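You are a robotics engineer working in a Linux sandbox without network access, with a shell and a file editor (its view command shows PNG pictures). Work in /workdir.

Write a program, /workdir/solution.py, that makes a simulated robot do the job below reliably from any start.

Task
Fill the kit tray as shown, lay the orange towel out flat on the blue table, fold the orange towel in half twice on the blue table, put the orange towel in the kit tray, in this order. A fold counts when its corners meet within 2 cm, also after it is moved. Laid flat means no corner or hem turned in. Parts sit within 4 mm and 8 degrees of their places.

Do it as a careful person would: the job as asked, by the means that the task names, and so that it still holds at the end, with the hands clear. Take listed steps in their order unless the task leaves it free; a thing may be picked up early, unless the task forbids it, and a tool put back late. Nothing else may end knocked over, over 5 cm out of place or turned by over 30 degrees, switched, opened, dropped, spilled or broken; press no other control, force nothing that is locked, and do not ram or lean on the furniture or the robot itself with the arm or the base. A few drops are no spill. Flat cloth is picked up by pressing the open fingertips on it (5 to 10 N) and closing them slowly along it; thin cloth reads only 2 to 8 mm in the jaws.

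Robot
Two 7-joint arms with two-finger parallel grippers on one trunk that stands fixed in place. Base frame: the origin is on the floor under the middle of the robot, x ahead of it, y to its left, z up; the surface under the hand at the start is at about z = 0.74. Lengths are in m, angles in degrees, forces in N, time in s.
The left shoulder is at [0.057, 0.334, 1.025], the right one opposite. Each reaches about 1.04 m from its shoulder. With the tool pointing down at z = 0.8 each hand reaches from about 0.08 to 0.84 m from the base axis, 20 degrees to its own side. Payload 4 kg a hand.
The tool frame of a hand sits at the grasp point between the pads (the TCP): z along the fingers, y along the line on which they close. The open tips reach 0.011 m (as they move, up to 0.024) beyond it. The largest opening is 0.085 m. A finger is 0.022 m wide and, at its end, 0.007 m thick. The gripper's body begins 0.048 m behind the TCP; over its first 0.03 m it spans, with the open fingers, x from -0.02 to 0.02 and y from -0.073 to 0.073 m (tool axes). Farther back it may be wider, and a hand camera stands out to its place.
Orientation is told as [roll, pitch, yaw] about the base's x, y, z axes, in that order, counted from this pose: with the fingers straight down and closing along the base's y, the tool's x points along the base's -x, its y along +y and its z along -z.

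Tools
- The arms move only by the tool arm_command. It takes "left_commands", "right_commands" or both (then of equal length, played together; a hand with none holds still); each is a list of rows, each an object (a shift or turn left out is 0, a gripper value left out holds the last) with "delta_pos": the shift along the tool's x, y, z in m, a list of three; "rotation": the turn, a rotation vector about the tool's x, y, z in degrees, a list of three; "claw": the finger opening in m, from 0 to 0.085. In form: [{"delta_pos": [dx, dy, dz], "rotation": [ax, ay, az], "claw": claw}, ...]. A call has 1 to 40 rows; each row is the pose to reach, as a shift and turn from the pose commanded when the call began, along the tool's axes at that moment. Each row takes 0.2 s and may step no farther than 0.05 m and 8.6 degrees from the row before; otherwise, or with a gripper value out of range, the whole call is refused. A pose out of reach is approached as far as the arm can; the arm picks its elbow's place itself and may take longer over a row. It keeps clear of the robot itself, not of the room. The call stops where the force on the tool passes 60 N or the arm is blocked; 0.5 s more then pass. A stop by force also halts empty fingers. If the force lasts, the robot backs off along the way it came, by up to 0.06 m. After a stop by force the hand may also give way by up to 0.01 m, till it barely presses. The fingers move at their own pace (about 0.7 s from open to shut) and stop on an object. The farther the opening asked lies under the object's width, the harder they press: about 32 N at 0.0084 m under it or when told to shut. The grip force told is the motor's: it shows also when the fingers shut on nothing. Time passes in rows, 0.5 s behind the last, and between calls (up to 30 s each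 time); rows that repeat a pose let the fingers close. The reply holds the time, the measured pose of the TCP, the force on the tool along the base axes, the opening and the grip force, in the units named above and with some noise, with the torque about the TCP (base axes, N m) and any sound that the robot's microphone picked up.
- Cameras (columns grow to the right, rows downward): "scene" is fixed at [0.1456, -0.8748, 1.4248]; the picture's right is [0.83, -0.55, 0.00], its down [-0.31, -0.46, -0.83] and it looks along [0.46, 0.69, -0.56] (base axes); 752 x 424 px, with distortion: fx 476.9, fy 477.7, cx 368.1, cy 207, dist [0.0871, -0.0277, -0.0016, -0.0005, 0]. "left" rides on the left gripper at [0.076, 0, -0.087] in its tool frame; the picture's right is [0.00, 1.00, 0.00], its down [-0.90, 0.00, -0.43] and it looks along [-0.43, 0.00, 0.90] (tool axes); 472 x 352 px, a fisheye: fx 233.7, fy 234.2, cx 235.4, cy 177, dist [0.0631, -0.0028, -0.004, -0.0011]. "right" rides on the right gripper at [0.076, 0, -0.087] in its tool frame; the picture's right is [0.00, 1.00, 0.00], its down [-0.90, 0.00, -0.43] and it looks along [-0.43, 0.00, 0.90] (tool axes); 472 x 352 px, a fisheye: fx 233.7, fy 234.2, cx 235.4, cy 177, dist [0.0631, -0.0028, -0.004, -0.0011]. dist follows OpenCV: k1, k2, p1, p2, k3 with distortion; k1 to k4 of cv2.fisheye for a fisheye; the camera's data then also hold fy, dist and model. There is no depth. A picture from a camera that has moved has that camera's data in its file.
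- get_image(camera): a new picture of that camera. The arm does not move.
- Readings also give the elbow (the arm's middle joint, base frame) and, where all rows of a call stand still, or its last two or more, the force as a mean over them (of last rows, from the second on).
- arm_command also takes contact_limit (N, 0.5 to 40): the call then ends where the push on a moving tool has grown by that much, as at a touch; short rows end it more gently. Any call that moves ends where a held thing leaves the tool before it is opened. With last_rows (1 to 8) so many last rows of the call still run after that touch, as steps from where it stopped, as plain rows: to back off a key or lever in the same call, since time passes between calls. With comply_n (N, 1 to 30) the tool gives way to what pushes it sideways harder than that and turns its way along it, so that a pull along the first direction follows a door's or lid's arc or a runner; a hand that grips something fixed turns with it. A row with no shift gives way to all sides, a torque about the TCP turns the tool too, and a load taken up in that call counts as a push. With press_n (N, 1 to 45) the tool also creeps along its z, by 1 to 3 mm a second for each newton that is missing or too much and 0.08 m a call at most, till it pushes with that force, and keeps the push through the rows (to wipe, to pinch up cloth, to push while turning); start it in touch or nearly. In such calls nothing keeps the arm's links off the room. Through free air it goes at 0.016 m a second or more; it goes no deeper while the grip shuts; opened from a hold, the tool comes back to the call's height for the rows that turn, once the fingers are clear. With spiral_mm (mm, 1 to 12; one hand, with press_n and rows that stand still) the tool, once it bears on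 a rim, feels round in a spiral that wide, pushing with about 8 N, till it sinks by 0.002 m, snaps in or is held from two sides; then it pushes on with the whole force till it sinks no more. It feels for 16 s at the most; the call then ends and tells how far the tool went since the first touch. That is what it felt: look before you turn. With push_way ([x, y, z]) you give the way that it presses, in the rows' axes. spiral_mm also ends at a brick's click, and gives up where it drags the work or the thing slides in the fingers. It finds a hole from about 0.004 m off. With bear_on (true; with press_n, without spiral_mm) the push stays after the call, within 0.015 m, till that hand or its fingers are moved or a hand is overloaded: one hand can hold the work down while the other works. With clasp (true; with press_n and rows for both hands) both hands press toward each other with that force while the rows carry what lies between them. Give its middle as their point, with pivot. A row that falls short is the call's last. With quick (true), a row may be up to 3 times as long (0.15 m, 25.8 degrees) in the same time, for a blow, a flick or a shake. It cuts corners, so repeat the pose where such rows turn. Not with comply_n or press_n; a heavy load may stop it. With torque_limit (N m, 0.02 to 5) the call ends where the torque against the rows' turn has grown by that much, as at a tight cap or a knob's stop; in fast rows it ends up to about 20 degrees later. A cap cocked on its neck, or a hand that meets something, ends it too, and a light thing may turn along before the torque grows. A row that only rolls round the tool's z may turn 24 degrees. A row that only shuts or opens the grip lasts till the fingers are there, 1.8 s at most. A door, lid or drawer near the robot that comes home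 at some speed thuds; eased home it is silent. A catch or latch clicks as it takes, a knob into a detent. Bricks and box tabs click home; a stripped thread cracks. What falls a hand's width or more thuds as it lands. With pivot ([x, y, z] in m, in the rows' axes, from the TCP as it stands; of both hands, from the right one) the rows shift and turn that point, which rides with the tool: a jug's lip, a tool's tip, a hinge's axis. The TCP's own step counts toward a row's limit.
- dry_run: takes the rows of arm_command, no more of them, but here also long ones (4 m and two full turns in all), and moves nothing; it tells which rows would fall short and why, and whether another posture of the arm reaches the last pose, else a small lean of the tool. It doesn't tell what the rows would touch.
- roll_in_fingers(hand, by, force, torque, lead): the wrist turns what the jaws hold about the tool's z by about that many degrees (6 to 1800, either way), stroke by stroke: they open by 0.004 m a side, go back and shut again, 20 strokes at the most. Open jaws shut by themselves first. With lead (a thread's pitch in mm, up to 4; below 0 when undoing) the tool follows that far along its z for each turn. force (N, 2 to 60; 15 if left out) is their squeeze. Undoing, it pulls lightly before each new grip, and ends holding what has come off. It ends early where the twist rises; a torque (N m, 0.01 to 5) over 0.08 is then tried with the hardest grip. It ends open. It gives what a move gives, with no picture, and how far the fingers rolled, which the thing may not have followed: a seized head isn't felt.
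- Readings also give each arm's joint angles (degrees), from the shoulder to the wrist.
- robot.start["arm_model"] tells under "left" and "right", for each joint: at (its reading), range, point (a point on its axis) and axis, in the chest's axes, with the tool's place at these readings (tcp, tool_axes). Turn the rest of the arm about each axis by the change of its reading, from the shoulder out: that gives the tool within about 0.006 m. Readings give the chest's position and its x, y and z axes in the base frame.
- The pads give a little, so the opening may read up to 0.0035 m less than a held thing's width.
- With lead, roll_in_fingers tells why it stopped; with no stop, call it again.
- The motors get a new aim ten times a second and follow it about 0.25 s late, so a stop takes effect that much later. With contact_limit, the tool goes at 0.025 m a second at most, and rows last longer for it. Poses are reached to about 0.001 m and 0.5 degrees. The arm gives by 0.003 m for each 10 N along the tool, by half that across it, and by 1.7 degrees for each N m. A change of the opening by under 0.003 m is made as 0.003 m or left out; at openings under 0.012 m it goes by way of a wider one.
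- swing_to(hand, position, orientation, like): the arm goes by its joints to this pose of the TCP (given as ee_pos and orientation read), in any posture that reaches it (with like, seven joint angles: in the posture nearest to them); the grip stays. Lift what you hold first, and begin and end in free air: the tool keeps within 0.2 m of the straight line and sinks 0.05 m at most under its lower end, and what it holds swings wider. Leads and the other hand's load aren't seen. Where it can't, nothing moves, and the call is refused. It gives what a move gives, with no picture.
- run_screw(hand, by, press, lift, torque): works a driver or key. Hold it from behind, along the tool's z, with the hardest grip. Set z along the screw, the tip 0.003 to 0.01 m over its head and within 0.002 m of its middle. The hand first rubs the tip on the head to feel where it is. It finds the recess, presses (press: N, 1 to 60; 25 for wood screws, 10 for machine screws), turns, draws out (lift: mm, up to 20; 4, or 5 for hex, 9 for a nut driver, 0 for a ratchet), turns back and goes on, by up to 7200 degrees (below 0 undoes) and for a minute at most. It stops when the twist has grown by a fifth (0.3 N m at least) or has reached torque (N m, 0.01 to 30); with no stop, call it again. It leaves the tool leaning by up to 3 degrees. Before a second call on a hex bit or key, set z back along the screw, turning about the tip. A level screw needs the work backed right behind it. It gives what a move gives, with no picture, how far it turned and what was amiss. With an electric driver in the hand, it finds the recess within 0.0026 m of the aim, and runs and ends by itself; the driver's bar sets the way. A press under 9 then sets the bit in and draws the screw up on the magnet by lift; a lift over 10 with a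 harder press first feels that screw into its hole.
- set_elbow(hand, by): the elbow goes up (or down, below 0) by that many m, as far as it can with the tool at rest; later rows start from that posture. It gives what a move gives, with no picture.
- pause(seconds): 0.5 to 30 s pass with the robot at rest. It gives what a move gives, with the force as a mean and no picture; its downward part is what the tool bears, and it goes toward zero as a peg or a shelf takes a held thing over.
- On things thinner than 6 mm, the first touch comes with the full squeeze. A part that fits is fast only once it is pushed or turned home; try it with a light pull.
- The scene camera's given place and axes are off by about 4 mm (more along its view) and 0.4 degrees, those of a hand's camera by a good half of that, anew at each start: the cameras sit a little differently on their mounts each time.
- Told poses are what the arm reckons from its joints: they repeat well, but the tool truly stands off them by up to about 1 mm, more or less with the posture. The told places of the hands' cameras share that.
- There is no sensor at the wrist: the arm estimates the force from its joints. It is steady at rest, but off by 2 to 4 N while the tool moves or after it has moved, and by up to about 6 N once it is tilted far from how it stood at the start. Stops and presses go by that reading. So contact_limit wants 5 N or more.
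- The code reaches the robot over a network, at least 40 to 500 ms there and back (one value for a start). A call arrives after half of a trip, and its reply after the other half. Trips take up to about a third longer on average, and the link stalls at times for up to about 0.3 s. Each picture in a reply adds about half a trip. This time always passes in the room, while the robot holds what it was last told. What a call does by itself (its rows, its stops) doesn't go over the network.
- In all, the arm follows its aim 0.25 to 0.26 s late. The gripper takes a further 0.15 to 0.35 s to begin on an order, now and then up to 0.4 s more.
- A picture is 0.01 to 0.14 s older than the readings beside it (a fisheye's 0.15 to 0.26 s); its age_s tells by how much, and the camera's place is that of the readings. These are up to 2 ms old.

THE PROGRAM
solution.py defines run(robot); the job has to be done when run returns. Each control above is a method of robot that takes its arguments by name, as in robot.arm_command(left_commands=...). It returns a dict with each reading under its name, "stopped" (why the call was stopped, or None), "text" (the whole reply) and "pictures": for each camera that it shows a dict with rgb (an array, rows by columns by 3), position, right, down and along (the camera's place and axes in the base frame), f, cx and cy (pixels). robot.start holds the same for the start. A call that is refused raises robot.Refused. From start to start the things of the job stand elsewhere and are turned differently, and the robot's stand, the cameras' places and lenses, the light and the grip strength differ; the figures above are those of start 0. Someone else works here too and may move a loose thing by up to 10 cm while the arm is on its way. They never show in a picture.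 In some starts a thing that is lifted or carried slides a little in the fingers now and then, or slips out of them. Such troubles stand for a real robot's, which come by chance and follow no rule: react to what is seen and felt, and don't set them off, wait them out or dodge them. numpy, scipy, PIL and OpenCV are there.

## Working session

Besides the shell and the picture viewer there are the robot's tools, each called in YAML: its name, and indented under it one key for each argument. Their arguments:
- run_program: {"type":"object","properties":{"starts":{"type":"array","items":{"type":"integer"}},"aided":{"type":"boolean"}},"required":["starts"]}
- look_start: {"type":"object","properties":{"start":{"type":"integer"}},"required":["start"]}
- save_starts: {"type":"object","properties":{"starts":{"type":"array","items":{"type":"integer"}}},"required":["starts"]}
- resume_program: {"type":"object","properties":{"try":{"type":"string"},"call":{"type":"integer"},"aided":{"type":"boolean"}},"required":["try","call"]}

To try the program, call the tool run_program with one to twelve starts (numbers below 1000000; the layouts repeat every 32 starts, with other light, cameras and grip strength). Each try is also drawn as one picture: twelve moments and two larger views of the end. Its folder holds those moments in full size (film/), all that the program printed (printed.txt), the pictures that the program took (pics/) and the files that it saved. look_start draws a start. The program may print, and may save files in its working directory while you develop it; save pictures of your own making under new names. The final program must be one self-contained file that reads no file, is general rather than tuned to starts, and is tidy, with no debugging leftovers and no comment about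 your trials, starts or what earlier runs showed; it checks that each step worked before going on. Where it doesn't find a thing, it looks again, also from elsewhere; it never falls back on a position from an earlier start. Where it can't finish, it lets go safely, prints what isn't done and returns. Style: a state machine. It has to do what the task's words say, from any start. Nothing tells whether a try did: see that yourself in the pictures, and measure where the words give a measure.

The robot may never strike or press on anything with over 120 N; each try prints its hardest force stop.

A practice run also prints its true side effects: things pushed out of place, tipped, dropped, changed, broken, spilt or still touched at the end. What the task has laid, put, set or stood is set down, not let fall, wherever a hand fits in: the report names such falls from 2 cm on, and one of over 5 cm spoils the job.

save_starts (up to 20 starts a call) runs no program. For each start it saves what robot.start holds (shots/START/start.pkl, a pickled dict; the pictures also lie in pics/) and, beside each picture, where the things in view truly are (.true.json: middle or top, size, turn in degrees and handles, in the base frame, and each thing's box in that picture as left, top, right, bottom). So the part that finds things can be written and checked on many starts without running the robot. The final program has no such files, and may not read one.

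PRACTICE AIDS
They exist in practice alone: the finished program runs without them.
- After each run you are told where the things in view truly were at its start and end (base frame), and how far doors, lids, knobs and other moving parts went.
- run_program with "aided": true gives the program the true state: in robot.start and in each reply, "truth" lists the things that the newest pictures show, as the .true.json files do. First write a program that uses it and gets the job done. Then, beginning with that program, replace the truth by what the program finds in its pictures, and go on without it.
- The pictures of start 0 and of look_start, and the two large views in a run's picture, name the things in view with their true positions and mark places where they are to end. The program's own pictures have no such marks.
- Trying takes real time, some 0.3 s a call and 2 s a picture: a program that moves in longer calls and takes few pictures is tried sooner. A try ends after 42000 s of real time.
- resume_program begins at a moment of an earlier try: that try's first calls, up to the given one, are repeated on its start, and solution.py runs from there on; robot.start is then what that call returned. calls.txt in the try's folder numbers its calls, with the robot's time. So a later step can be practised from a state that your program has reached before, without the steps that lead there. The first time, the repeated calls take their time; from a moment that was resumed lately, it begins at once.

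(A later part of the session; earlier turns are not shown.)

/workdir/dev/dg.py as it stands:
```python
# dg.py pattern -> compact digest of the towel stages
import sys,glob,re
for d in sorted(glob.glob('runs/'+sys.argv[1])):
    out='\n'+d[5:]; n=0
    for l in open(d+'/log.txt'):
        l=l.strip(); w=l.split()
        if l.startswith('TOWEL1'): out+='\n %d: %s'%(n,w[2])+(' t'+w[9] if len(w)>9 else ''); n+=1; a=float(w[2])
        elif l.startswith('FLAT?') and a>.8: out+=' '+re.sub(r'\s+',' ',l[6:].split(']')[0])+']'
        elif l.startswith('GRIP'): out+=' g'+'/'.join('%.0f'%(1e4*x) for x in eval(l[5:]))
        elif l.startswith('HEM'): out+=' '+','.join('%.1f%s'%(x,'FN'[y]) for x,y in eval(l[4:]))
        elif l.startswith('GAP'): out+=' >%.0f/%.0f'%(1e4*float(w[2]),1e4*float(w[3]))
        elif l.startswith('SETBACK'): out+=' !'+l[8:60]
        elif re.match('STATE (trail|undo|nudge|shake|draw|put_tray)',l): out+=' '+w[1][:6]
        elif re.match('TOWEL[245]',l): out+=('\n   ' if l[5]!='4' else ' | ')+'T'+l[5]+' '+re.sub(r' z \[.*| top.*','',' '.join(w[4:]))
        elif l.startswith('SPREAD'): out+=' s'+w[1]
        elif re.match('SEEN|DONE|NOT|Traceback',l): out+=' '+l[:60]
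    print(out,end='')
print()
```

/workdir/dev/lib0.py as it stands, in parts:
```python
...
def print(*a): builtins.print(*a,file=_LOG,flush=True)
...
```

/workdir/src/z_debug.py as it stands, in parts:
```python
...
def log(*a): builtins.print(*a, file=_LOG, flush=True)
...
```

run_program:
  starts: [195,196,197,198,199,200,201,202,203,204,205,206]
  aided: true

```text
start 195: the program ran to its end; ended at 646 s after 287 calls; force stops 0; side effects: none; picture: runs/089_start195/film.png
truly, at the start (base frame, m): gloss bottle middle [0.448, 0.126, 0.798], turned 71.0 degrees; rain repellent bottle middle [0.419, 0.006, 0.783], turned 79.0 degrees; scent vial middle [0.717, 0.179, 0.773], turned -67.0 degrees; wax pot middle [0.499, 0.312, 0.764], turned 93.0 degrees; applicator block middle [0.456, 0.218, 0.766], turned -31.0 degrees; orange towel middle [0.59, 0.073, 0.76], its own corners [[0.64, 0.145, 0.743], [0.676, 0.006, 0.746], [0.58, -0.06, 0.743], [0.502, 0.189, 0.743]], 35% lying open; blue table top [0.744, -0.11, 0.74], turned -90.0 degrees; kit tray top [0.545, -0.445, 0.744], turned -90.0 degrees; kit tray middle [0.58, -0.445, 0.756], turned -90.0 degrees
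truly, at the end (base frame, m): gloss bottle middle [0.703, -0.348, 0.806], turned 25.0 degrees; rain repellent bottle middle [0.703, -0.395, 0.791], turned -57.0 degrees; scent vial middle [0.703, -0.436, 0.781], turned -22.0 degrees; wax pot middle [0.703, -0.489, 0.772], turned 78.0 degrees; applicator block middle [0.701, -0.544, 0.774], turned -90.0 degrees; orange towel middle [0.547, -0.426, 0.756], its own corners [[0.627, -0.495, 0.766], [0.627, -0.497, 0.747], [0.628, -0.504, 0.75], [0.628, -0.505, 0.756]], 26% lying open; blue table top [0.744, -0.11, 0.74], turned -90.0 degrees; kit tray top [0.545, -0.445, 0.744], turned -90.0 degrees; folded t-shirt middle [0.615, 0.878, 0.769], turned -89.0 degrees; folded t-shirt middle [0.611, 0.868, 0.749], turned -91.0 degrees; wheel nut middle [0.49, -1.05, 0.755], turned -90.0 degrees; wheel nut middle [0.585, -1.04, 0.755], turned -90.0 degrees
Done: the tray is filled, and the towel lies folded in it.

start 196: the program ran to its end; ended at 829 s after 381 calls; force stops 0; side effects: none; picture: runs/089_start196/film.png
truly, at the start (base frame, m): gloss bottle middle [0.597, 0.398, 0.798], turned 3.0 degrees; rain repellent bottle middle [0.498, 0.238, 0.783], turned 148.0 degrees; scent vial middle [0.601, 0.303, 0.773], turned 68.0 degrees; wax pot middle [0.727, 0.473, 0.764], turned 43.0 degrees; applicator block middle [0.527, 0.39, 0.766], turned 10.0 degrees; orange towel middle [0.73, 0.123, 0.76], its own corners [[0.767, 0.205, 0.743], [0.826, 0.071, 0.745], [0.745, -0.007, 0.743], [0.608, 0.215, 0.743]], 34% lying open; blue table top [0.794, -0.06, 0.74], turned -90.0 degrees; kit tray top [0.595, -0.395, 0.744], turned -90.0 degrees; kit tray middle [0.63, -0.395, 0.756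], turned -90.0 degrees
truly, at the end (base frame, m): gloss bottle middle [0.754, -0.301, 0.806], turned -57.0 degrees; rain repellent bottle middle [0.754, -0.348, 0.791], turned 178.0 degrees; scent vial middle [0.755, -0.389, 0.781], turned 76.0 degrees; wax pot middle [0.755, -0.442, 0.772], turned -99.0 degrees; applicator block middle [0.756, -0.499, 0.774], turned 91.0 degrees; orange towel middle [0.593, -0.383, 0.758], its own corners [[0.662, -0.456, 0.747], [0.673, -0.458, 0.763], [0.671, -0.46, 0.757], [0.665, -0.47, 0.755]], 26% lying open; blue table top [0.794, -0.06, 0.74], turned -90.0 degrees; kit tray top [0.597, -0.4, 0.744], turned -89.0 degrees; wheel nut middle [0.54, -1.0, 0.755], turned -90.0 degrees; folded t-shirt middle [0.665, 0.928, 0.769], turned -89.0 degrees; folded t-shirt middle [0.661, 0.918, 0.749], turned -91.0 degrees; wheel nut middle [0.635, -0.99, 0.755], turned -90.0 degrees
Setback in pick_part: the applicator block has moved
Setback in spread_towel: a move ended early (stopped in row 13 (right hand): the held thing left the tool; the commanded pose is now the measured one)
Done: the tray is filled, and the towel lies folded in it.

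start 197: the program ran to its end; ended at 1093 s after 464 calls; force stops 0; side effects: none; picture: runs/089_start197/film.png
truly, at the start (base frame, m): gloss bottle middle [0.48, 0.34, 0.798], turned 25.0 degrees; rain repellent bottle middle [0.743, 0.313, 0.783], turned 75.0 degrees; scent vial middle [0.49, 0.25, 0.773], turned -20.0 degrees; wax pot middle [0.689, 0.424, 0.764], turned -15.0 degrees; applicator block middle [0.74, 0.513, 0.766], turned 105.0 degrees; orange towel middle [0.692, 0.166, 0.76], its own corners [[0.737, 0.238, 0.743], [0.777, 0.097, 0.747], [0.676, 0.033, 0.743], [0.598, 0.279, 0.743]], 35% lying open; blue table top [0.794, -0.01, 0.74], turned -90.0 degrees; kit tray top [0.595, -0.345, 0.744], turned -90.0 degrees
truly, at the end (base frame, m): gloss bottle middle [0.754, -0.248, 0.806], turned -34.0 degrees; rain repellent bottle middle [0.753, -0.295, 0.791], turned 84.0 degrees; scent vial middle [0.754, -0.336, 0.781], turned -4.0 degrees; wax pot middle [0.753, -0.389, 0.772], turned -154.0 degrees; applicator block middle [0.754, -0.444, 0.774], turned -90.0 degrees; orange towel middle [0.599, -0.325, 0.756], its own corners [[0.673, -0.409, 0.756], [0.679, -0.396, 0.772], [0.674, -0.395, 0.747], [0.673, -0.409, 0.75]], 27% lying open; blue table top [0.794, -0.01, 0.74], turned -90.0 degrees; kit tray top [0.596, -0.344, 0.744], turned -90.0 degrees; wheel nut middle [0.54, -0.95, 0.755], turned -90.0 degrees; wheel nut middle [0.635, -0.94, 0.755], turned -90.0 degrees; folded t-shirt middle [0.665, 0.978, 0.769], turned -89.0 degrees
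Done: the tray is filled, and the towel lies folded in it.

start 198: the program ran to its end; ended at 898 s after 419 calls; force stops 0; side effects: none; picture: runs/089_start198/film.png
truly, at the start (base frame, m): gloss bottle middle [0.622, 0.216, 0.798], turned -87.0 degrees; rain repellent bottle middle [0.456, 0.188, 0.783], turned 14.0 degrees; scent vial middle [0.698, 0.316, 0.773], turned -123.0 degrees; wax pot middle [0.479, 0.0, 0.764], turned -100.0 degrees; applicator block middle [0.493, 0.34, 0.766], turned -6.0 degrees; orange towel middle [0.682, -0.016, 0.759], its own corners [[0.718, 0.059, 0.743], [0.77, -0.082, 0.743], [0.681, -0.147, 0.743], [0.583, 0.133, 0.743]], 36% lying open; blue table top [0.794, -0.16, 0.74], turned -90.0 degrees; kit tray top [0.595, -0.495, 0.744], turned -90.0 degrees; kit tray middle [0.63, -0.495, 0.756], turned -90.0 degrees
truly, at the end (base frame, m): gloss bottle middle [0.754, -0.398, 0.806], turned -132.0 degrees; rain repellent bottle middle [0.753, -0.445, 0.791], turned 10.0 degrees; scent vial middle [0.753, -0.488, 0.781], turned 81.0 degrees; wax pot middle [0.753, -0.539, 0.772], turned -125.0 degrees; applicator block middle [0.754, -0.595, 0.774], turned -90.0 degrees; orange towel middle [0.594, -0.484, 0.756], its own corners [[0.674, -0.556, 0.767], [0.672, -0.556, 0.747], [0.668, -0.564, 0.747], [0.672, -0.564, 0.753]], 26% lying open; blue table top [0.794, -0.16, 0.74], turned -90.0 degrees; kit tray top [0.596, -0.495, 0.744], turned -90.0 degrees; folded t-shirt middle [0.665, 0.828, 0.769], turned -89.0 degrees; folded t-shirt middle [0.661, 0.818, 0.749], turned -91.0 degrees
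Setback in carry_part: a move ended early (stopped in row 17 (right hand): the held thing left the tool; the commanded pose is now the measured one)
Setback in carry_part: a move ended early (stopped in row 29 (right hand): the held thing left the tool; the commanded pose is now the measured one)
Setback in insert_part: the applicator block does not go into its pocket
Done: the tray is filled, and the towel lies folded in it.

start 199: the program ran to its end; ended at 790 s after 324 calls; force stops 0; side effects: none; picture: runs/089_start199/film.png
truly, at the start (base frame, m): gloss bottle middle [0.492, 0.543, 0.798], turned 161.0 degrees; rain repellent bottle middle [0.408, 0.286, 0.783], turned -151.0 degrees; scent vial middle [0.593, 0.424, 0.773], turned -108.0 degrees; wax pot middle [0.502, 0.434, 0.764], turned -179.0 degrees; applicator block middle [0.453, 0.138, 0.766], turned -88.0 degrees; orange towel middle [0.667, 0.198, 0.76], its own corners [[0.713, 0.27, 0.743], [0.752, 0.132, 0.746], [0.66, 0.066, 0.743], [0.574, 0.352, 0.743]], 36% lying open; blue table top [0.744, -0.01, 0.74], turned -90.0 degrees; kit tray top [0.545, -0.345, 0.744], turned -90.0 degrees; kit tray middle [0.58, -0.345, 0.756], turned -90.0 degrees
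truly, at the end (base frame, m): gloss bottle middle [0.702, -0.244, 0.806], turned 85.0 degrees; rain repellent bottle middle [0.702, -0.292, 0.791], turned -121.0 degrees; scent vial middle [0.703, -0.334, 0.781], turned 66.0 degrees; wax pot middle [0.702, -0.386, 0.772], turned 24.0 degrees; applicator block middle [0.704, -0.441, 0.774], turned 90.0 degrees; orange towel middle [0.551, -0.322, 0.756], its own corners [[0.628, -0.395, 0.764], [0.635, -0.384, 0.747], [0.63, -0.405, 0.747], [0.63, -0.408, 0.752]], 26% lying open; blue table top [0.744, -0.01, 0.74], turned -90.0 degrees; kit tray top [0.545, -0.343, 0.744], turned -90.0 degrees; wheel nut middle [0.49, -0.95, 0.755], turned -90.0 degrees; wheel nut middle [0.585, -0.94, 0.755], turned -90.0 degrees; folded t-shirt middle [0.615, 0.978, 0.769], turned -89.0 degrees; folded t-shirt middle [0.611, 0.968, 0.749], turned -91.0 degrees
Done: the tray is filled, and the towel lies folded in it.

start 200: the program ran to its end; ended at 669 s after 306 calls; force stops 0; side effects: none; picture: runs/089_start200/film.png
truly, at the start (base frame, m): gloss bottle middle [0.502, 0.279, 0.798], turned 49.0 degrees; rain repellent bottle middle [0.43, 0.351, 0.783], turned 128.0 degrees; scent vial middle [0.435, -0.001, 0.773], turned -130.0 degrees; wax pot middle [0.428, 0.185, 0.764], turned 45.0 degrees; applicator block middle [0.713, 0.226, 0.766], turned -174.0 degrees; orange towel middle [0.647, 0.055, 0.76], its own corners [[0.697, 0.145, 0.745], [0.744, 0.004, 0.743], [0.683, -0.071, 0.743], [0.518, 0.176, 0.743]], 35% lying open; blue table top [0.744, -0.11, 0.74], turned -90.0 degrees; kit tray top [0.545, -0.445, 0.744], turned -90.0 degrees; kit tray middle [0.58, -0.445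, 0.756], turned -90.0 degrees
truly, at the end (base frame, m): gloss bottle middle [0.702, -0.349, 0.806], turned -11.0 degrees; rain repellent bottle middle [0.702, -0.396, 0.791], turned 157.0 degrees; scent vial middle [0.702, -0.439, 0.781], turned 96.0 degrees; wax pot middle [0.701, -0.49, 0.772], turned -75.0 degrees; applicator block middle [0.702, -0.546, 0.774], turned 90.0 degrees; orange towel middle [0.537, -0.44, 0.756], its own corners [[0.624, -0.499, 0.767], [0.621, -0.507, 0.747], [0.621, -0.513, 0.751], [0.624, -0.514, 0.757]], 26% lying open; blue table top [0.744, -0.11, 0.74], turned -90.0 degrees; kit tray top [0.545, -0.445, 0.744], turned -90.0 degrees; folded t-shirt middle [0.615, 0.878, 0.769], turned -89.0 degrees; folded t-shirt middle [0.611, 0.868, 0.749], turned -91.0 degrees; wheel nut middle [0.49, -1.05, 0.755], turned -90.0 degrees; wheel nut middle [0.585, -1.04, 0.755], turned -90.0 degrees
Done: the tray is filled, and the towel lies folded in it.

start 201: the program ran to its end; ended at 738 s after 323 calls; force stops 0; side effects: none; picture: runs/089_start201/film.png
truly, at the start (base frame, m): gloss bottle middle [0.555, 0.437, 0.798], turned -23.0 degrees; rain repellent bottle middle [0.452, 0.219, 0.783], turned -95.0 degrees; scent vial middle [0.448, 0.324, 0.773], turned 136.0 degrees; wax pot middle [0.416, 0.029, 0.764], turned 95.0 degrees; applicator block middle [0.647, 0.226, 0.766], turned -175.0 degrees; orange towel middle [0.628, 0.052, 0.76], its own corners [[0.67, 0.138, 0.744], [0.726, 0.0, 0.744], [0.638, -0.09, 0.758], [0.52, 0.183, 0.743]], 35% lying open; blue table top [0.744, -0.11, 0.74], turned -90.0 degrees; kit tray top [0.545, -0.445, 0.744], turned -90.0 degrees
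truly, at the end (base frame, m): gloss bottle middle [0.703, -0.348, 0.806], turned -120.0 degrees; rain repellent bottle middle [0.702, -0.397, 0.791], turned 114.0 degrees; scent vial middle [0.702, -0.436, 0.781], turned 152.0 degrees; wax pot middle [0.702, -0.489, 0.772], turned -5.0 degrees; applicator block middle [0.703, -0.545, 0.774], turned 90.0 degrees; orange towel middle [0.541, -0.426, 0.756], its own corners [[0.626, -0.489, 0.763], [0.626, -0.482, 0.747], [0.629, -0.499, 0.747], [0.63, -0.5, 0.753]], 27% lying open; blue table top [0.744, -0.11, 0.74], turned -90.0 degrees; kit tray top [0.545, -0.445, 0.744], turned -90.0 degrees; wheel nut middle [0.49, -1.05, 0.755], turned -90.0 degrees; wheel nut middle [0.585, -1.04, 0.755], turned -90.0 degrees
Done: the tray is filled, and the towel lies folded in it.

start 202: the program ran to its end; ended at 915 s after 405 calls; force stops 0; side effects: none; picture: runs/089_start202/film.png
truly, at the start (base frame, m): gloss bottle middle [0.575, 0.289, 0.798], turned 34.0 degrees; rain repellent bottle middle [0.742, 0.259, 0.783], turned -32.0 degrees; scent vial middle [0.631, 0.483, 0.773], turned -137.0 degrees; wax pot middle [0.436, 0.161, 0.764], turned -6.0 degrees; applicator block middle [0.596, 0.36, 0.766], turned -67.0 degrees; orange towel middle [0.673, 0.144, 0.76], its own corners [[0.721, 0.217, 0.744], [0.757, 0.077, 0.747], [0.675, 0.015, 0.743], [0.569, 0.265, 0.743]], 34% lying open; blue table top [0.744, -0.06, 0.74], turned -90.0 degrees; kit tray top [0.545, -0.395, 0.744], turned -90.0 degrees
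truly, at the end (base frame, m): gloss bottle middle [0.704, -0.306, 0.806], turned -176.0 degrees; rain repellent bottle middle [0.703, -0.355, 0.791], turned 169.0 degrees; scent vial middle [0.703, -0.395, 0.781], turned 134.0 degrees; wax pot middle [0.702, -0.447, 0.772], turned -112.0 degrees; applicator block middle [0.701, -0.503, 0.774], turned 89.0 degrees; orange towel middle [0.543, -0.391, 0.756], its own corners [[0.621, -0.466, 0.765], [0.619, -0.46, 0.747], [0.62, -0.476, 0.747], [0.622, -0.477, 0.752]], 26% lying open; blue table top [0.744, -0.06, 0.74], turned -90.0 degrees; kit tray top [0.545, -0.401, 0.744], turned -91.0 degrees; wheel nut middle [0.49, -1.0, 0.755], turned -90.0 degrees; folded t-shirt middle [0.615, 0.928, 0.769], turned -89.0 degrees; folded t-shirt middle [0.611, 0.918, 0.749], turned -91.0 degrees; wheel nut middle [0.585, -0.99, 0.755], turned -90.0 degrees
Setback in carry_part: a move ended early (stopped in row 40 (right hand): the held thing left the tool; the commanded pose is now the measured one)
Setback in carry_part: a move ended early (stopped in row 19 (right hand): the held thing left the tool; the commanded pose is now the measured one)
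Done: the tray is filled, and the towel lies folded in it.

start 203: the program ran to its end; ended at 745 s after 324 calls; force stops 0; side effects: none; picture: runs/089_start203/film.png
truly, at the start (base frame, m): gloss bottle middle [0.476, 0.16, 0.798], turned -176.0 degrees; rain repellent bottle middle [0.718, 0.434, 0.783], turned -135.0 degrees; scent vial middle [0.625, 0.462, 0.773], turned -76.0 degrees; wax pot middle [0.52, 0.34, 0.764], turned -53.0 degrees; applicator block middle [0.517, 0.249, 0.766], turned -134.0 degrees; orange towel middle [0.679, 0.124, 0.76], its own corners [[0.727, 0.196, 0.744], [0.765, 0.055, 0.744], [0.653, -0.015, 0.752], [0.59, 0.248, 0.743]], 36% lying open; blue table top [0.794, -0.06, 0.74], turned -90.0 degrees; kit tray top [0.595, -0.395, 0.744], turned -90.0 degrees
truly, at the end (base frame, m): gloss bottle middle [0.757, -0.302, 0.806], turned 137.0 degrees; rain repellent bottle middle [0.755, -0.35, 0.791], turned -156.0 degrees; scent vial middle [0.753, -0.392, 0.781], turned -84.0 degrees; wax pot middle [0.752, -0.443, 0.772], turned -64.0 degrees; applicator block middle [0.751, -0.5, 0.774], turned 88.0 degrees; orange towel middle [0.603, -0.379, 0.756], its own corners [[0.676, -0.45, 0.767], [0.676, -0.46, 0.747], [0.674, -0.466, 0.75], [0.676, -0.467, 0.755]], 26% lying open; blue table top [0.794, -0.06, 0.74], turned -90.0 degrees; kit tray top [0.596, -0.395, 0.744], turned -92.0 degrees; wheel nut middle [0.54, -1.0, 0.755], turned -90.0 degrees; folded t-shirt middle [0.665, 0.928, 0.769], turned -89.0 degrees; folded t-shirt middle [0.661, 0.918, 0.749], turned -91.0 degrees; wheel nut middle [0.635, -0.99, 0.755], turned -90.0 degrees
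Done: the tray is filled, and the towel lies folded in it.

start 204: the program ran to its end; ended at 800 s after 321 calls; force stops 0; side effects: none; picture: runs/089_start204/film.png
truly, at the start (base frame, m): gloss bottle middle [0.583, 0.283, 0.798], turned 81.0 degrees; rain repellent bottle middle [0.732, 0.223, 0.783], turned 79.0 degrees; scent vial middle [0.554, 0.095, 0.773], turned -8.0 degrees; wax pot middle [0.506, 0.17, 0.764], turned 90.0 degrees; applicator block middle [0.761, 0.288, 0.766], turned 90.0 degrees; orange towel middle [0.767, 0.047, 0.76], its own corners [[0.814, 0.124, 0.744], [0.853, -0.023, 0.745], [0.767, -0.088, 0.758], [0.677, 0.193, 0.743]], 35% lying open; blue table top [0.844, -0.11, 0.74], turned -90.0 degrees; kit tray top [0.645, -0.445, 0.744], turned -90.0 degrees; kit tray middle [0.68, -0.445, 0.756], turned -90.0 degrees
truly, at the end (base frame, m): gloss bottle middle [0.803, -0.348, 0.806], turned 34.0 degrees; rain repellent bottle middle [0.804, -0.396, 0.791], turned 43.0 degrees; scent vial middle [0.803, -0.438, 0.781], turned -10.0 degrees; wax pot middle [0.803, -0.489, 0.772], turned -10.0 degrees; applicator block middle [0.803, -0.545, 0.774], turned 90.0 degrees; orange towel middle [0.644, -0.439, 0.756], its own corners [[0.73, -0.498, 0.767], [0.727, -0.498, 0.747], [0.73, -0.513, 0.747], [0.733, -0.511, 0.753]], 26% lying open; blue table top [0.844, -0.11, 0.74], turned -90.0 degrees; kit tray top [0.646, -0.445, 0.744], turned -90.0 degrees; folded t-shirt middle [0.715, 0.878, 0.769], turned -89.0 degrees
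Done: the tray is filled, and the towel lies folded in it.

start 205: the program ran to its end; ended at 922 s after 433 calls; force stops 0; side effects: none; picture: runs/089_start205/film.png
truly, at the start (base frame, m): gloss bottle middle [0.512, 0.421, 0.798], turned -148.0 degrees; rain repellent bottle middle [0.579, 0.377, 0.783], turned -33.0 degrees; scent vial middle [0.576, 0.486, 0.773], turned -163.0 degrees; wax pot middle [0.519, 0.204, 0.764], turned 9.0 degrees; applicator block middle [0.66, 0.535, 0.766], turned 7.0 degrees; orange towel middle [0.747, 0.222, 0.761], its own corners [[0.808, 0.299, 0.745], [0.834, 0.156, 0.743], [0.751, 0.086, 0.758], [0.658, 0.363, 0.743]], 35% lying open; blue table top [0.844, -0.01, 0.74], turned -90.0 degrees; kit tray top [0.645, -0.345, 0.744], turned -90.0 degrees
truly, at the end (base frame, m): gloss bottle middle [0.811, -0.25, 0.806], turned 151.0 degrees; rain repellent bottle middle [0.811, -0.297, 0.791], turned -38.0 degrees; scent vial middle [0.811, -0.339, 0.781], turned -169.0 degrees; wax pot middle [0.81, -0.39, 0.772], turned -75.0 degrees; applicator block middle [0.809, -0.446, 0.774], turned -90.0 degrees; orange towel middle [0.651, -0.321, 0.756], its own corners [[0.737, -0.387, 0.761], [0.73, -0.385, 0.747], [0.73, -0.397, 0.747], [0.736, -0.392, 0.749]], 26% lying open; blue table top [0.844, -0.01, 0.74], turned -90.0 degrees; kit tray top [0.653, -0.346, 0.744], turned -90.0 degrees; wheel nut middle [0.59, -0.95, 0.755], turned -90.0 degrees
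Setback in insert_part: the wax pot does not go into its pocket
Setback in insert_part: the tray has moved
Setback in insert_part: the tray has moved
Done: the tray is filled, and the towel lies folded in it.

start 206: the program ran to its end; ended at 813 s after 339 calls; force stops 0; side effects: none; picture: runs/089_start206/film.png
truly, at the start (base frame, m): gloss bottle middle [0.485, -0.045, 0.798], turned -96.0 degrees; rain repellent bottle middle [0.72, 0.401, 0.783], turned 45.0 degrees; scent vial middle [0.511, 0.31, 0.773], turned 19.0 degrees; wax pot middle [0.674, 0.282, 0.764], turned 23.0 degrees; applicator block middle [0.603, 0.214, 0.766], turned -167.0 degrees; orange towel middle [0.634, 0.036, 0.76], its own corners [[0.698, 0.1, 0.745], [0.712, -0.045, 0.744], [0.601, -0.1, 0.757], [0.564, 0.162, 0.743]], 35% lying open; blue table top [0.744, -0.11, 0.74], turned -90.0 degrees; kit tray top [0.545, -0.445, 0.744], turned -90.0 degrees
truly, at the end (base frame, m): gloss bottle middle [0.702, -0.348, 0.806], turned -126.0 degrees; rain repellent bottle middle [0.702, -0.396, 0.791], turned -118.0 degrees; scent vial middle [0.701, -0.436, 0.781], turned 48.0 degrees; wax pot middle [0.702, -0.488, 0.772], turned -114.0 degrees; applicator block middle [0.701, -0.545, 0.774], turned 90.0 degrees; orange towel middle [0.544, -0.436, 0.756], its own corners [[0.623, -0.505, 0.766], [0.629, -0.498, 0.747], [0.628, -0.509, 0.747], [0.626, -0.514, 0.751]], 26% lying open; blue table top [0.744, -0.11, 0.74], turned -90.0 degrees; kit tray top [0.544, -0.445, 0.744], turned -90.0 degrees; folded t-shirt middle [0.615, 0.878, 0.769], turned -89.0 degrees; folded t-shirt middle [0.611, 0.868, 0.749], turned -91.0 degrees; wheel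 nut middle [0.49, -1.05, 0.755], turned -90.0 degrees; wheel nut middle [0.585, -1.04, 0.755], turned -90.0 degrees
Done: the tray is filled, and the towel lies folded in it.
```

```bash
cd /workdir && python3 dev/dg.py "089_*"
```

```text
089_start195 !V1
 0: 0.34 t75 4.3N,9.1F,10.6F g48/36 >48/36
 1: 0.99 t11 [341 337 343 344] g44/36
   T2 360 178 L (1 -14) R (-0 -1) s1.4 s11.7 g124 | T4 178 181 (2 -10) (2 -13) (3 -12) MAX 13 s13.0 g152
   T5 185 183 (1 -10) (1 -9) (-0 -2) MAX 10 s13.0
089_start196 !V0 !the applicator block has moved
 0: 0.33 t76 3.5N,8.2F,9.2F g79/29 g83 !a move ended early (stopped in row 13 (right hand):  trail_
 1: 0.61 t43 1.1N,4.2N,7.0F g32/50 >32/50
 2: 0.98 t10 [341 340 334 340] g32/43
   T2 361 174 L (2 -17) R (-3 -3) s1.4 s15.0 g94 | T4 179 180 (1 -2) (-7 -13) (-4 -9) MAX 15 s10.0 g119
   T5 184 183 (-2 -2) (-8 -12) (-11 2) MAX 14 s9.1
089_start197 !V1
 0: 0.34 t73 3.7N,8.4F,11.0F g63/30 g37 >33/22
 1: 0.98 t12 [343 338 341 344] g44/30
   T2 362 175 L (8 -16) R (-1 -5) s0.0 s15.2 g81 | T4 183 175 (9 -9) (15 -8) (15 -4) MAX 17 s19.8 g111
   T5 192 181 (11 -10) (16 -6) (16 6) MAX 17 s22.0 shake_ g63 trail_
 2: 0.38 t40 4.9N,8.0N,8.1F g41/33 >41/30
 3: 0.82 t19 [275 344 300 341] 3.2F,5.2N,5.9N g59/30 >56/30
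 4: 0.98 t10 [341 343 343 336] g30/56
   T2 358 176 L (3 -10) R (-6 1) s3.6 s11.0 g81 | T4 182 178 (-1 -15) (1 -14) (4 -9) MAX 15 s16.1 g104
   T5 196 181 (-6 -13) (-6 -13) (-5 1) MAX 14 s13.0
089_start198 !V0 !a move ended early (stopped in row 17 (right hand):  !a move ended early (stopped in row 29 (right hand):  !the applicator block does not go into its pocket
 0: 0.35 t76 3.4N,8.4N,8.5F g40/29 >40/24
 1: 0.96 t13 [341 331 340 344] g40/29
   T2 361 175 L (-1 -15) R (-3 -1) s2.2 s14.0 g73 | T4 179 180 (-3 -9) (-4 -10) (-1 -9) MAX 10 s9.0 g117
   T5 185 184 (-2 -8) (-6 -8) (-2 -0) MAX 10 s12.0
089_start199 !V1
 0: 0.35 t75 3.0N,9.0F,10.5F g40/28 >40/28
 1: 0.98 t11 [345 336 338 344] g40/28
   T2 361 178 L (3 -17) R (-2 -3) s1.0 s14.0 g104 | T4 183 177 (1 -15) (3 -12) (5 -10) MAX 15 s16.0 g108
   T5 198 180 (2 -13) (2 -10) (7 11) MAX 25 s15.8
089_start200 !V0
 0: 0.34 t76 4.8N,10.7F g40/27 >40/25
 1: 0.96 t11 [342 331 340 340] g40/27
   T2 359 176 L (-1 -15) R (-1 -1) s1.0 s13.0 g105 | T4 177 181 (-1 -11) (-3 -14) (-2 -14) MAX 14 s14.0 g127
   T5 184 184 (-1 -15) (-4 -14) (-4 -8) MAX 15 s17.0
089_start201 !V1
 0: 0.34 t78 4.1N,8.8F,9.9F g40/28 >40/24
 1: 0.96 t13 [341 321 339 342] 1.4N,1.6N,3.1N g40/28 >40/28
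 2: 0.98 t8 [341 336 339 342] g36/28
   T2 359 176 L (2 -15) R (-0 -3) s0.0 s13.0 g104 | T4 178 178 (1 -10) (2 -13) (3 -10) MAX 13 s13.0 g108
   T5 195 180 (3 -11) (2 -10) (1 7) MAX 18 s13.0
089_start202 !V0 !a move ended early (stopped in row 40 (right hand):  !a move ended early (stopped in row 19 (right hand): 
 0: 0.35 t76 5.3N g40/29 >40/25
 1: 0.97 t13 [342 332 343 344] g40/29
   T2 360 177 L (0 -16) R (-0 -1) s1.0 s14.0 g137 | T4 179 182 (-0 -10) (-0 -11) (-0 -9) MAX 11 s12.0 g122
   T5 192 184 (1 -11) (-1 -10) (-2 6) MAX 17 s14.1
089_start203 !V1
 0: 0.35 t77 4.8N,9.5F,9.7F g40/28 >40/28
 1: 0.99 t9 [345 338 340 342] g56/28
   T2 360 176 L (-2 -13) R (-2 0) s2.2 s12.0 g104 | T4 179 180 (-2 -14) (-3 -15) (-0 -15) MAX 15 s15.0 g132
   T5 187 183 (2 -17) (-0 -16) (1 -10) MAX 17 s18.1
089_start204 !V0
 0: 0.33 t74 5.5N g40/27 >40/24
 1: 0.96 t12 [341 331 341 342] g60/27
   T2 357 176 L (3 -17) R (-2 -1) s1.0 s14.0 g76 | T4 177 177 (1 -11) (-2 -14) (0 -13) MAX 14 s14.0 g120
   T5 190 180 (1 -13) (-2 -15) (-3 0) MAX 15 s17.5
089_start205 !V1 !the wax pot does not go into its pocket !the tray has moved !the tray has moved
 0: 0.34 t80 4.1N,9.8F,10.3F g71/32 g71 >40/27
 1: 0.97 t11 [343 338 339 342] g44/32
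   T2 360 176 L (-0 -12) R (-2 0) s1.0 s9.1 g145 | T4 178 181 (-1 -8) (-6 -13) (-4 -14) MAX 15 s13.0 g124
   T5 191 185 (-1 -5) (-8 -10) (-7 2) MAX 12 s10.0
089_start206 !V0
 0: 0.33 t77 5.8N,9.8F,10.4F g43/27 >43/27
 1: 0.97 t13 [328 324 340 340] 1.6N,3.0F,3.9N g43/27 >43/27
 2: 0.97 t10 [335 336 337 341] g51/27
   T2 359 176 L (6 -11) R (-3 -3) s2.0 s9.1 g124 | T4 177 174 (3 -12) (5 -7) (8 -5) MAX 13 s14.8 g116
   T5 184 177 (2 -9) (5 -4) (7 6) MAX 16 s13.0
```

```bash
cd /workdir; python3 - <<'EOF'
import glob,re,numpy as np
rows=[]
for f in sorted(glob.glob('runs/0[6-8]*/log.txt')):
    run=f.split('/')[1]
    if run[:3] not in ('062','072','073','077','086','089'): continue
    for l in open(f):
        m=re.match(r'TOWEL5 area \S+ size (\d+) (\d+) (.*) MAX (\d+)',l)
        if m:
            o=np.array([[0,0]]+[list(map(float,x.split())) for x in re.findall(r'\(([^)]*)\)',m[3])])
            rows.append((int(m[1]),int(m[2]),int(o[3,1]-o[:3,1].min()),int(np.ptp(o[:,0])),int(m[4]),run))
for r in sorted(rows): 
    if r[0]>=190 or r[4]>=19: print(r)
print(len(rows))
EOF
```

```text
(174, 187, 14, 11, 25, '072_start153')
(181, 182, -11, 22, 31, '072_start150')
(181, 189, 10, 14, 21, '077_start173')
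(183, 185, 12, 10, 19, '086_start187')
(183, 188, 9, 5, 41, '072_start152')
(184, 184, 21, 20, 27, '072_start151')
(185, 180, 7, 4, 27, '072_start158')
(185, 183, 6, 4, 22, '072_start155')
(185, 186, 17, 11, 25, '072_start150')
(186, 189, 10, 9, 22, '072_start152')
(187, 180, 10, 7, 19, '072_start156')
(188, 181, 7, 30, 31, '077_start179')
(188, 181, 13, 19, 20, '072_start151')
(190, 180, 15, 4, 15, '089_start204')
(190, 180, 21, 6, 21, '086_start184')
(190, 181, 13, 3, 13, '072_start156')
(190, 181, 16, 10, 18, '072_start155')
(190, 181, 18, 3, 18, '077_start180')
(190, 182, 17, 2, 17, '062_start642')
(190, 182, 17, 16, 22, '073_start834')
(190, 183, 12, 9, 14, '073_start168')
(190, 183, 15, 7, 15, '086_start189')
(190, 183, 17, 19, 24, '072_start156')
(191, 181, 9, 7, 12, '072_start158')
(191, 181, 14, 2, 18, '086_start192')
(191, 182, 19, 4, 19, '086_start193')
(191, 182, 21, 7, 22, '062_start144')
(191, 183, 13, 4, 16, '072_start157')
(191, 184, 12, 4, 12, '073_start167')
(191, 185, 12, 8, 12, '089_start205')
(191, 185, 13, 3, 13, '073_start169')
(191, 185, 18, 7, 19, '072_start157')
(192, 180, 21, 4, 21, '086_start185')
(192, 181, 16, 16, 17, '089_start197')
(192, 181, 20, 17, 25, '077_start176')
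(192, 184, 17, 3, 17, '089_start202')
(192, 188, 10, 13, 17, '072_start154')
(193, 178, 24, 6, 24, '086_start186')
(193, 183, 12, 6, 13, '077_start172')
(193, 183, 15, 12, 19, '072_start156')
(194, 180, 23, 4, 24, '086_start191')
(194, 184, 25, 9, 25, '072_start153')
(194, 185, 11, 7, 11, '073_start866')
(195, 180, 18, 3, 18, '089_start201')
(195, 184, 19, 6, 19, '073_start164')
(196, 181, 14, 6, 14, '089_start197')
(198, 180, 24, 7, 25, '089_start199')
101
```

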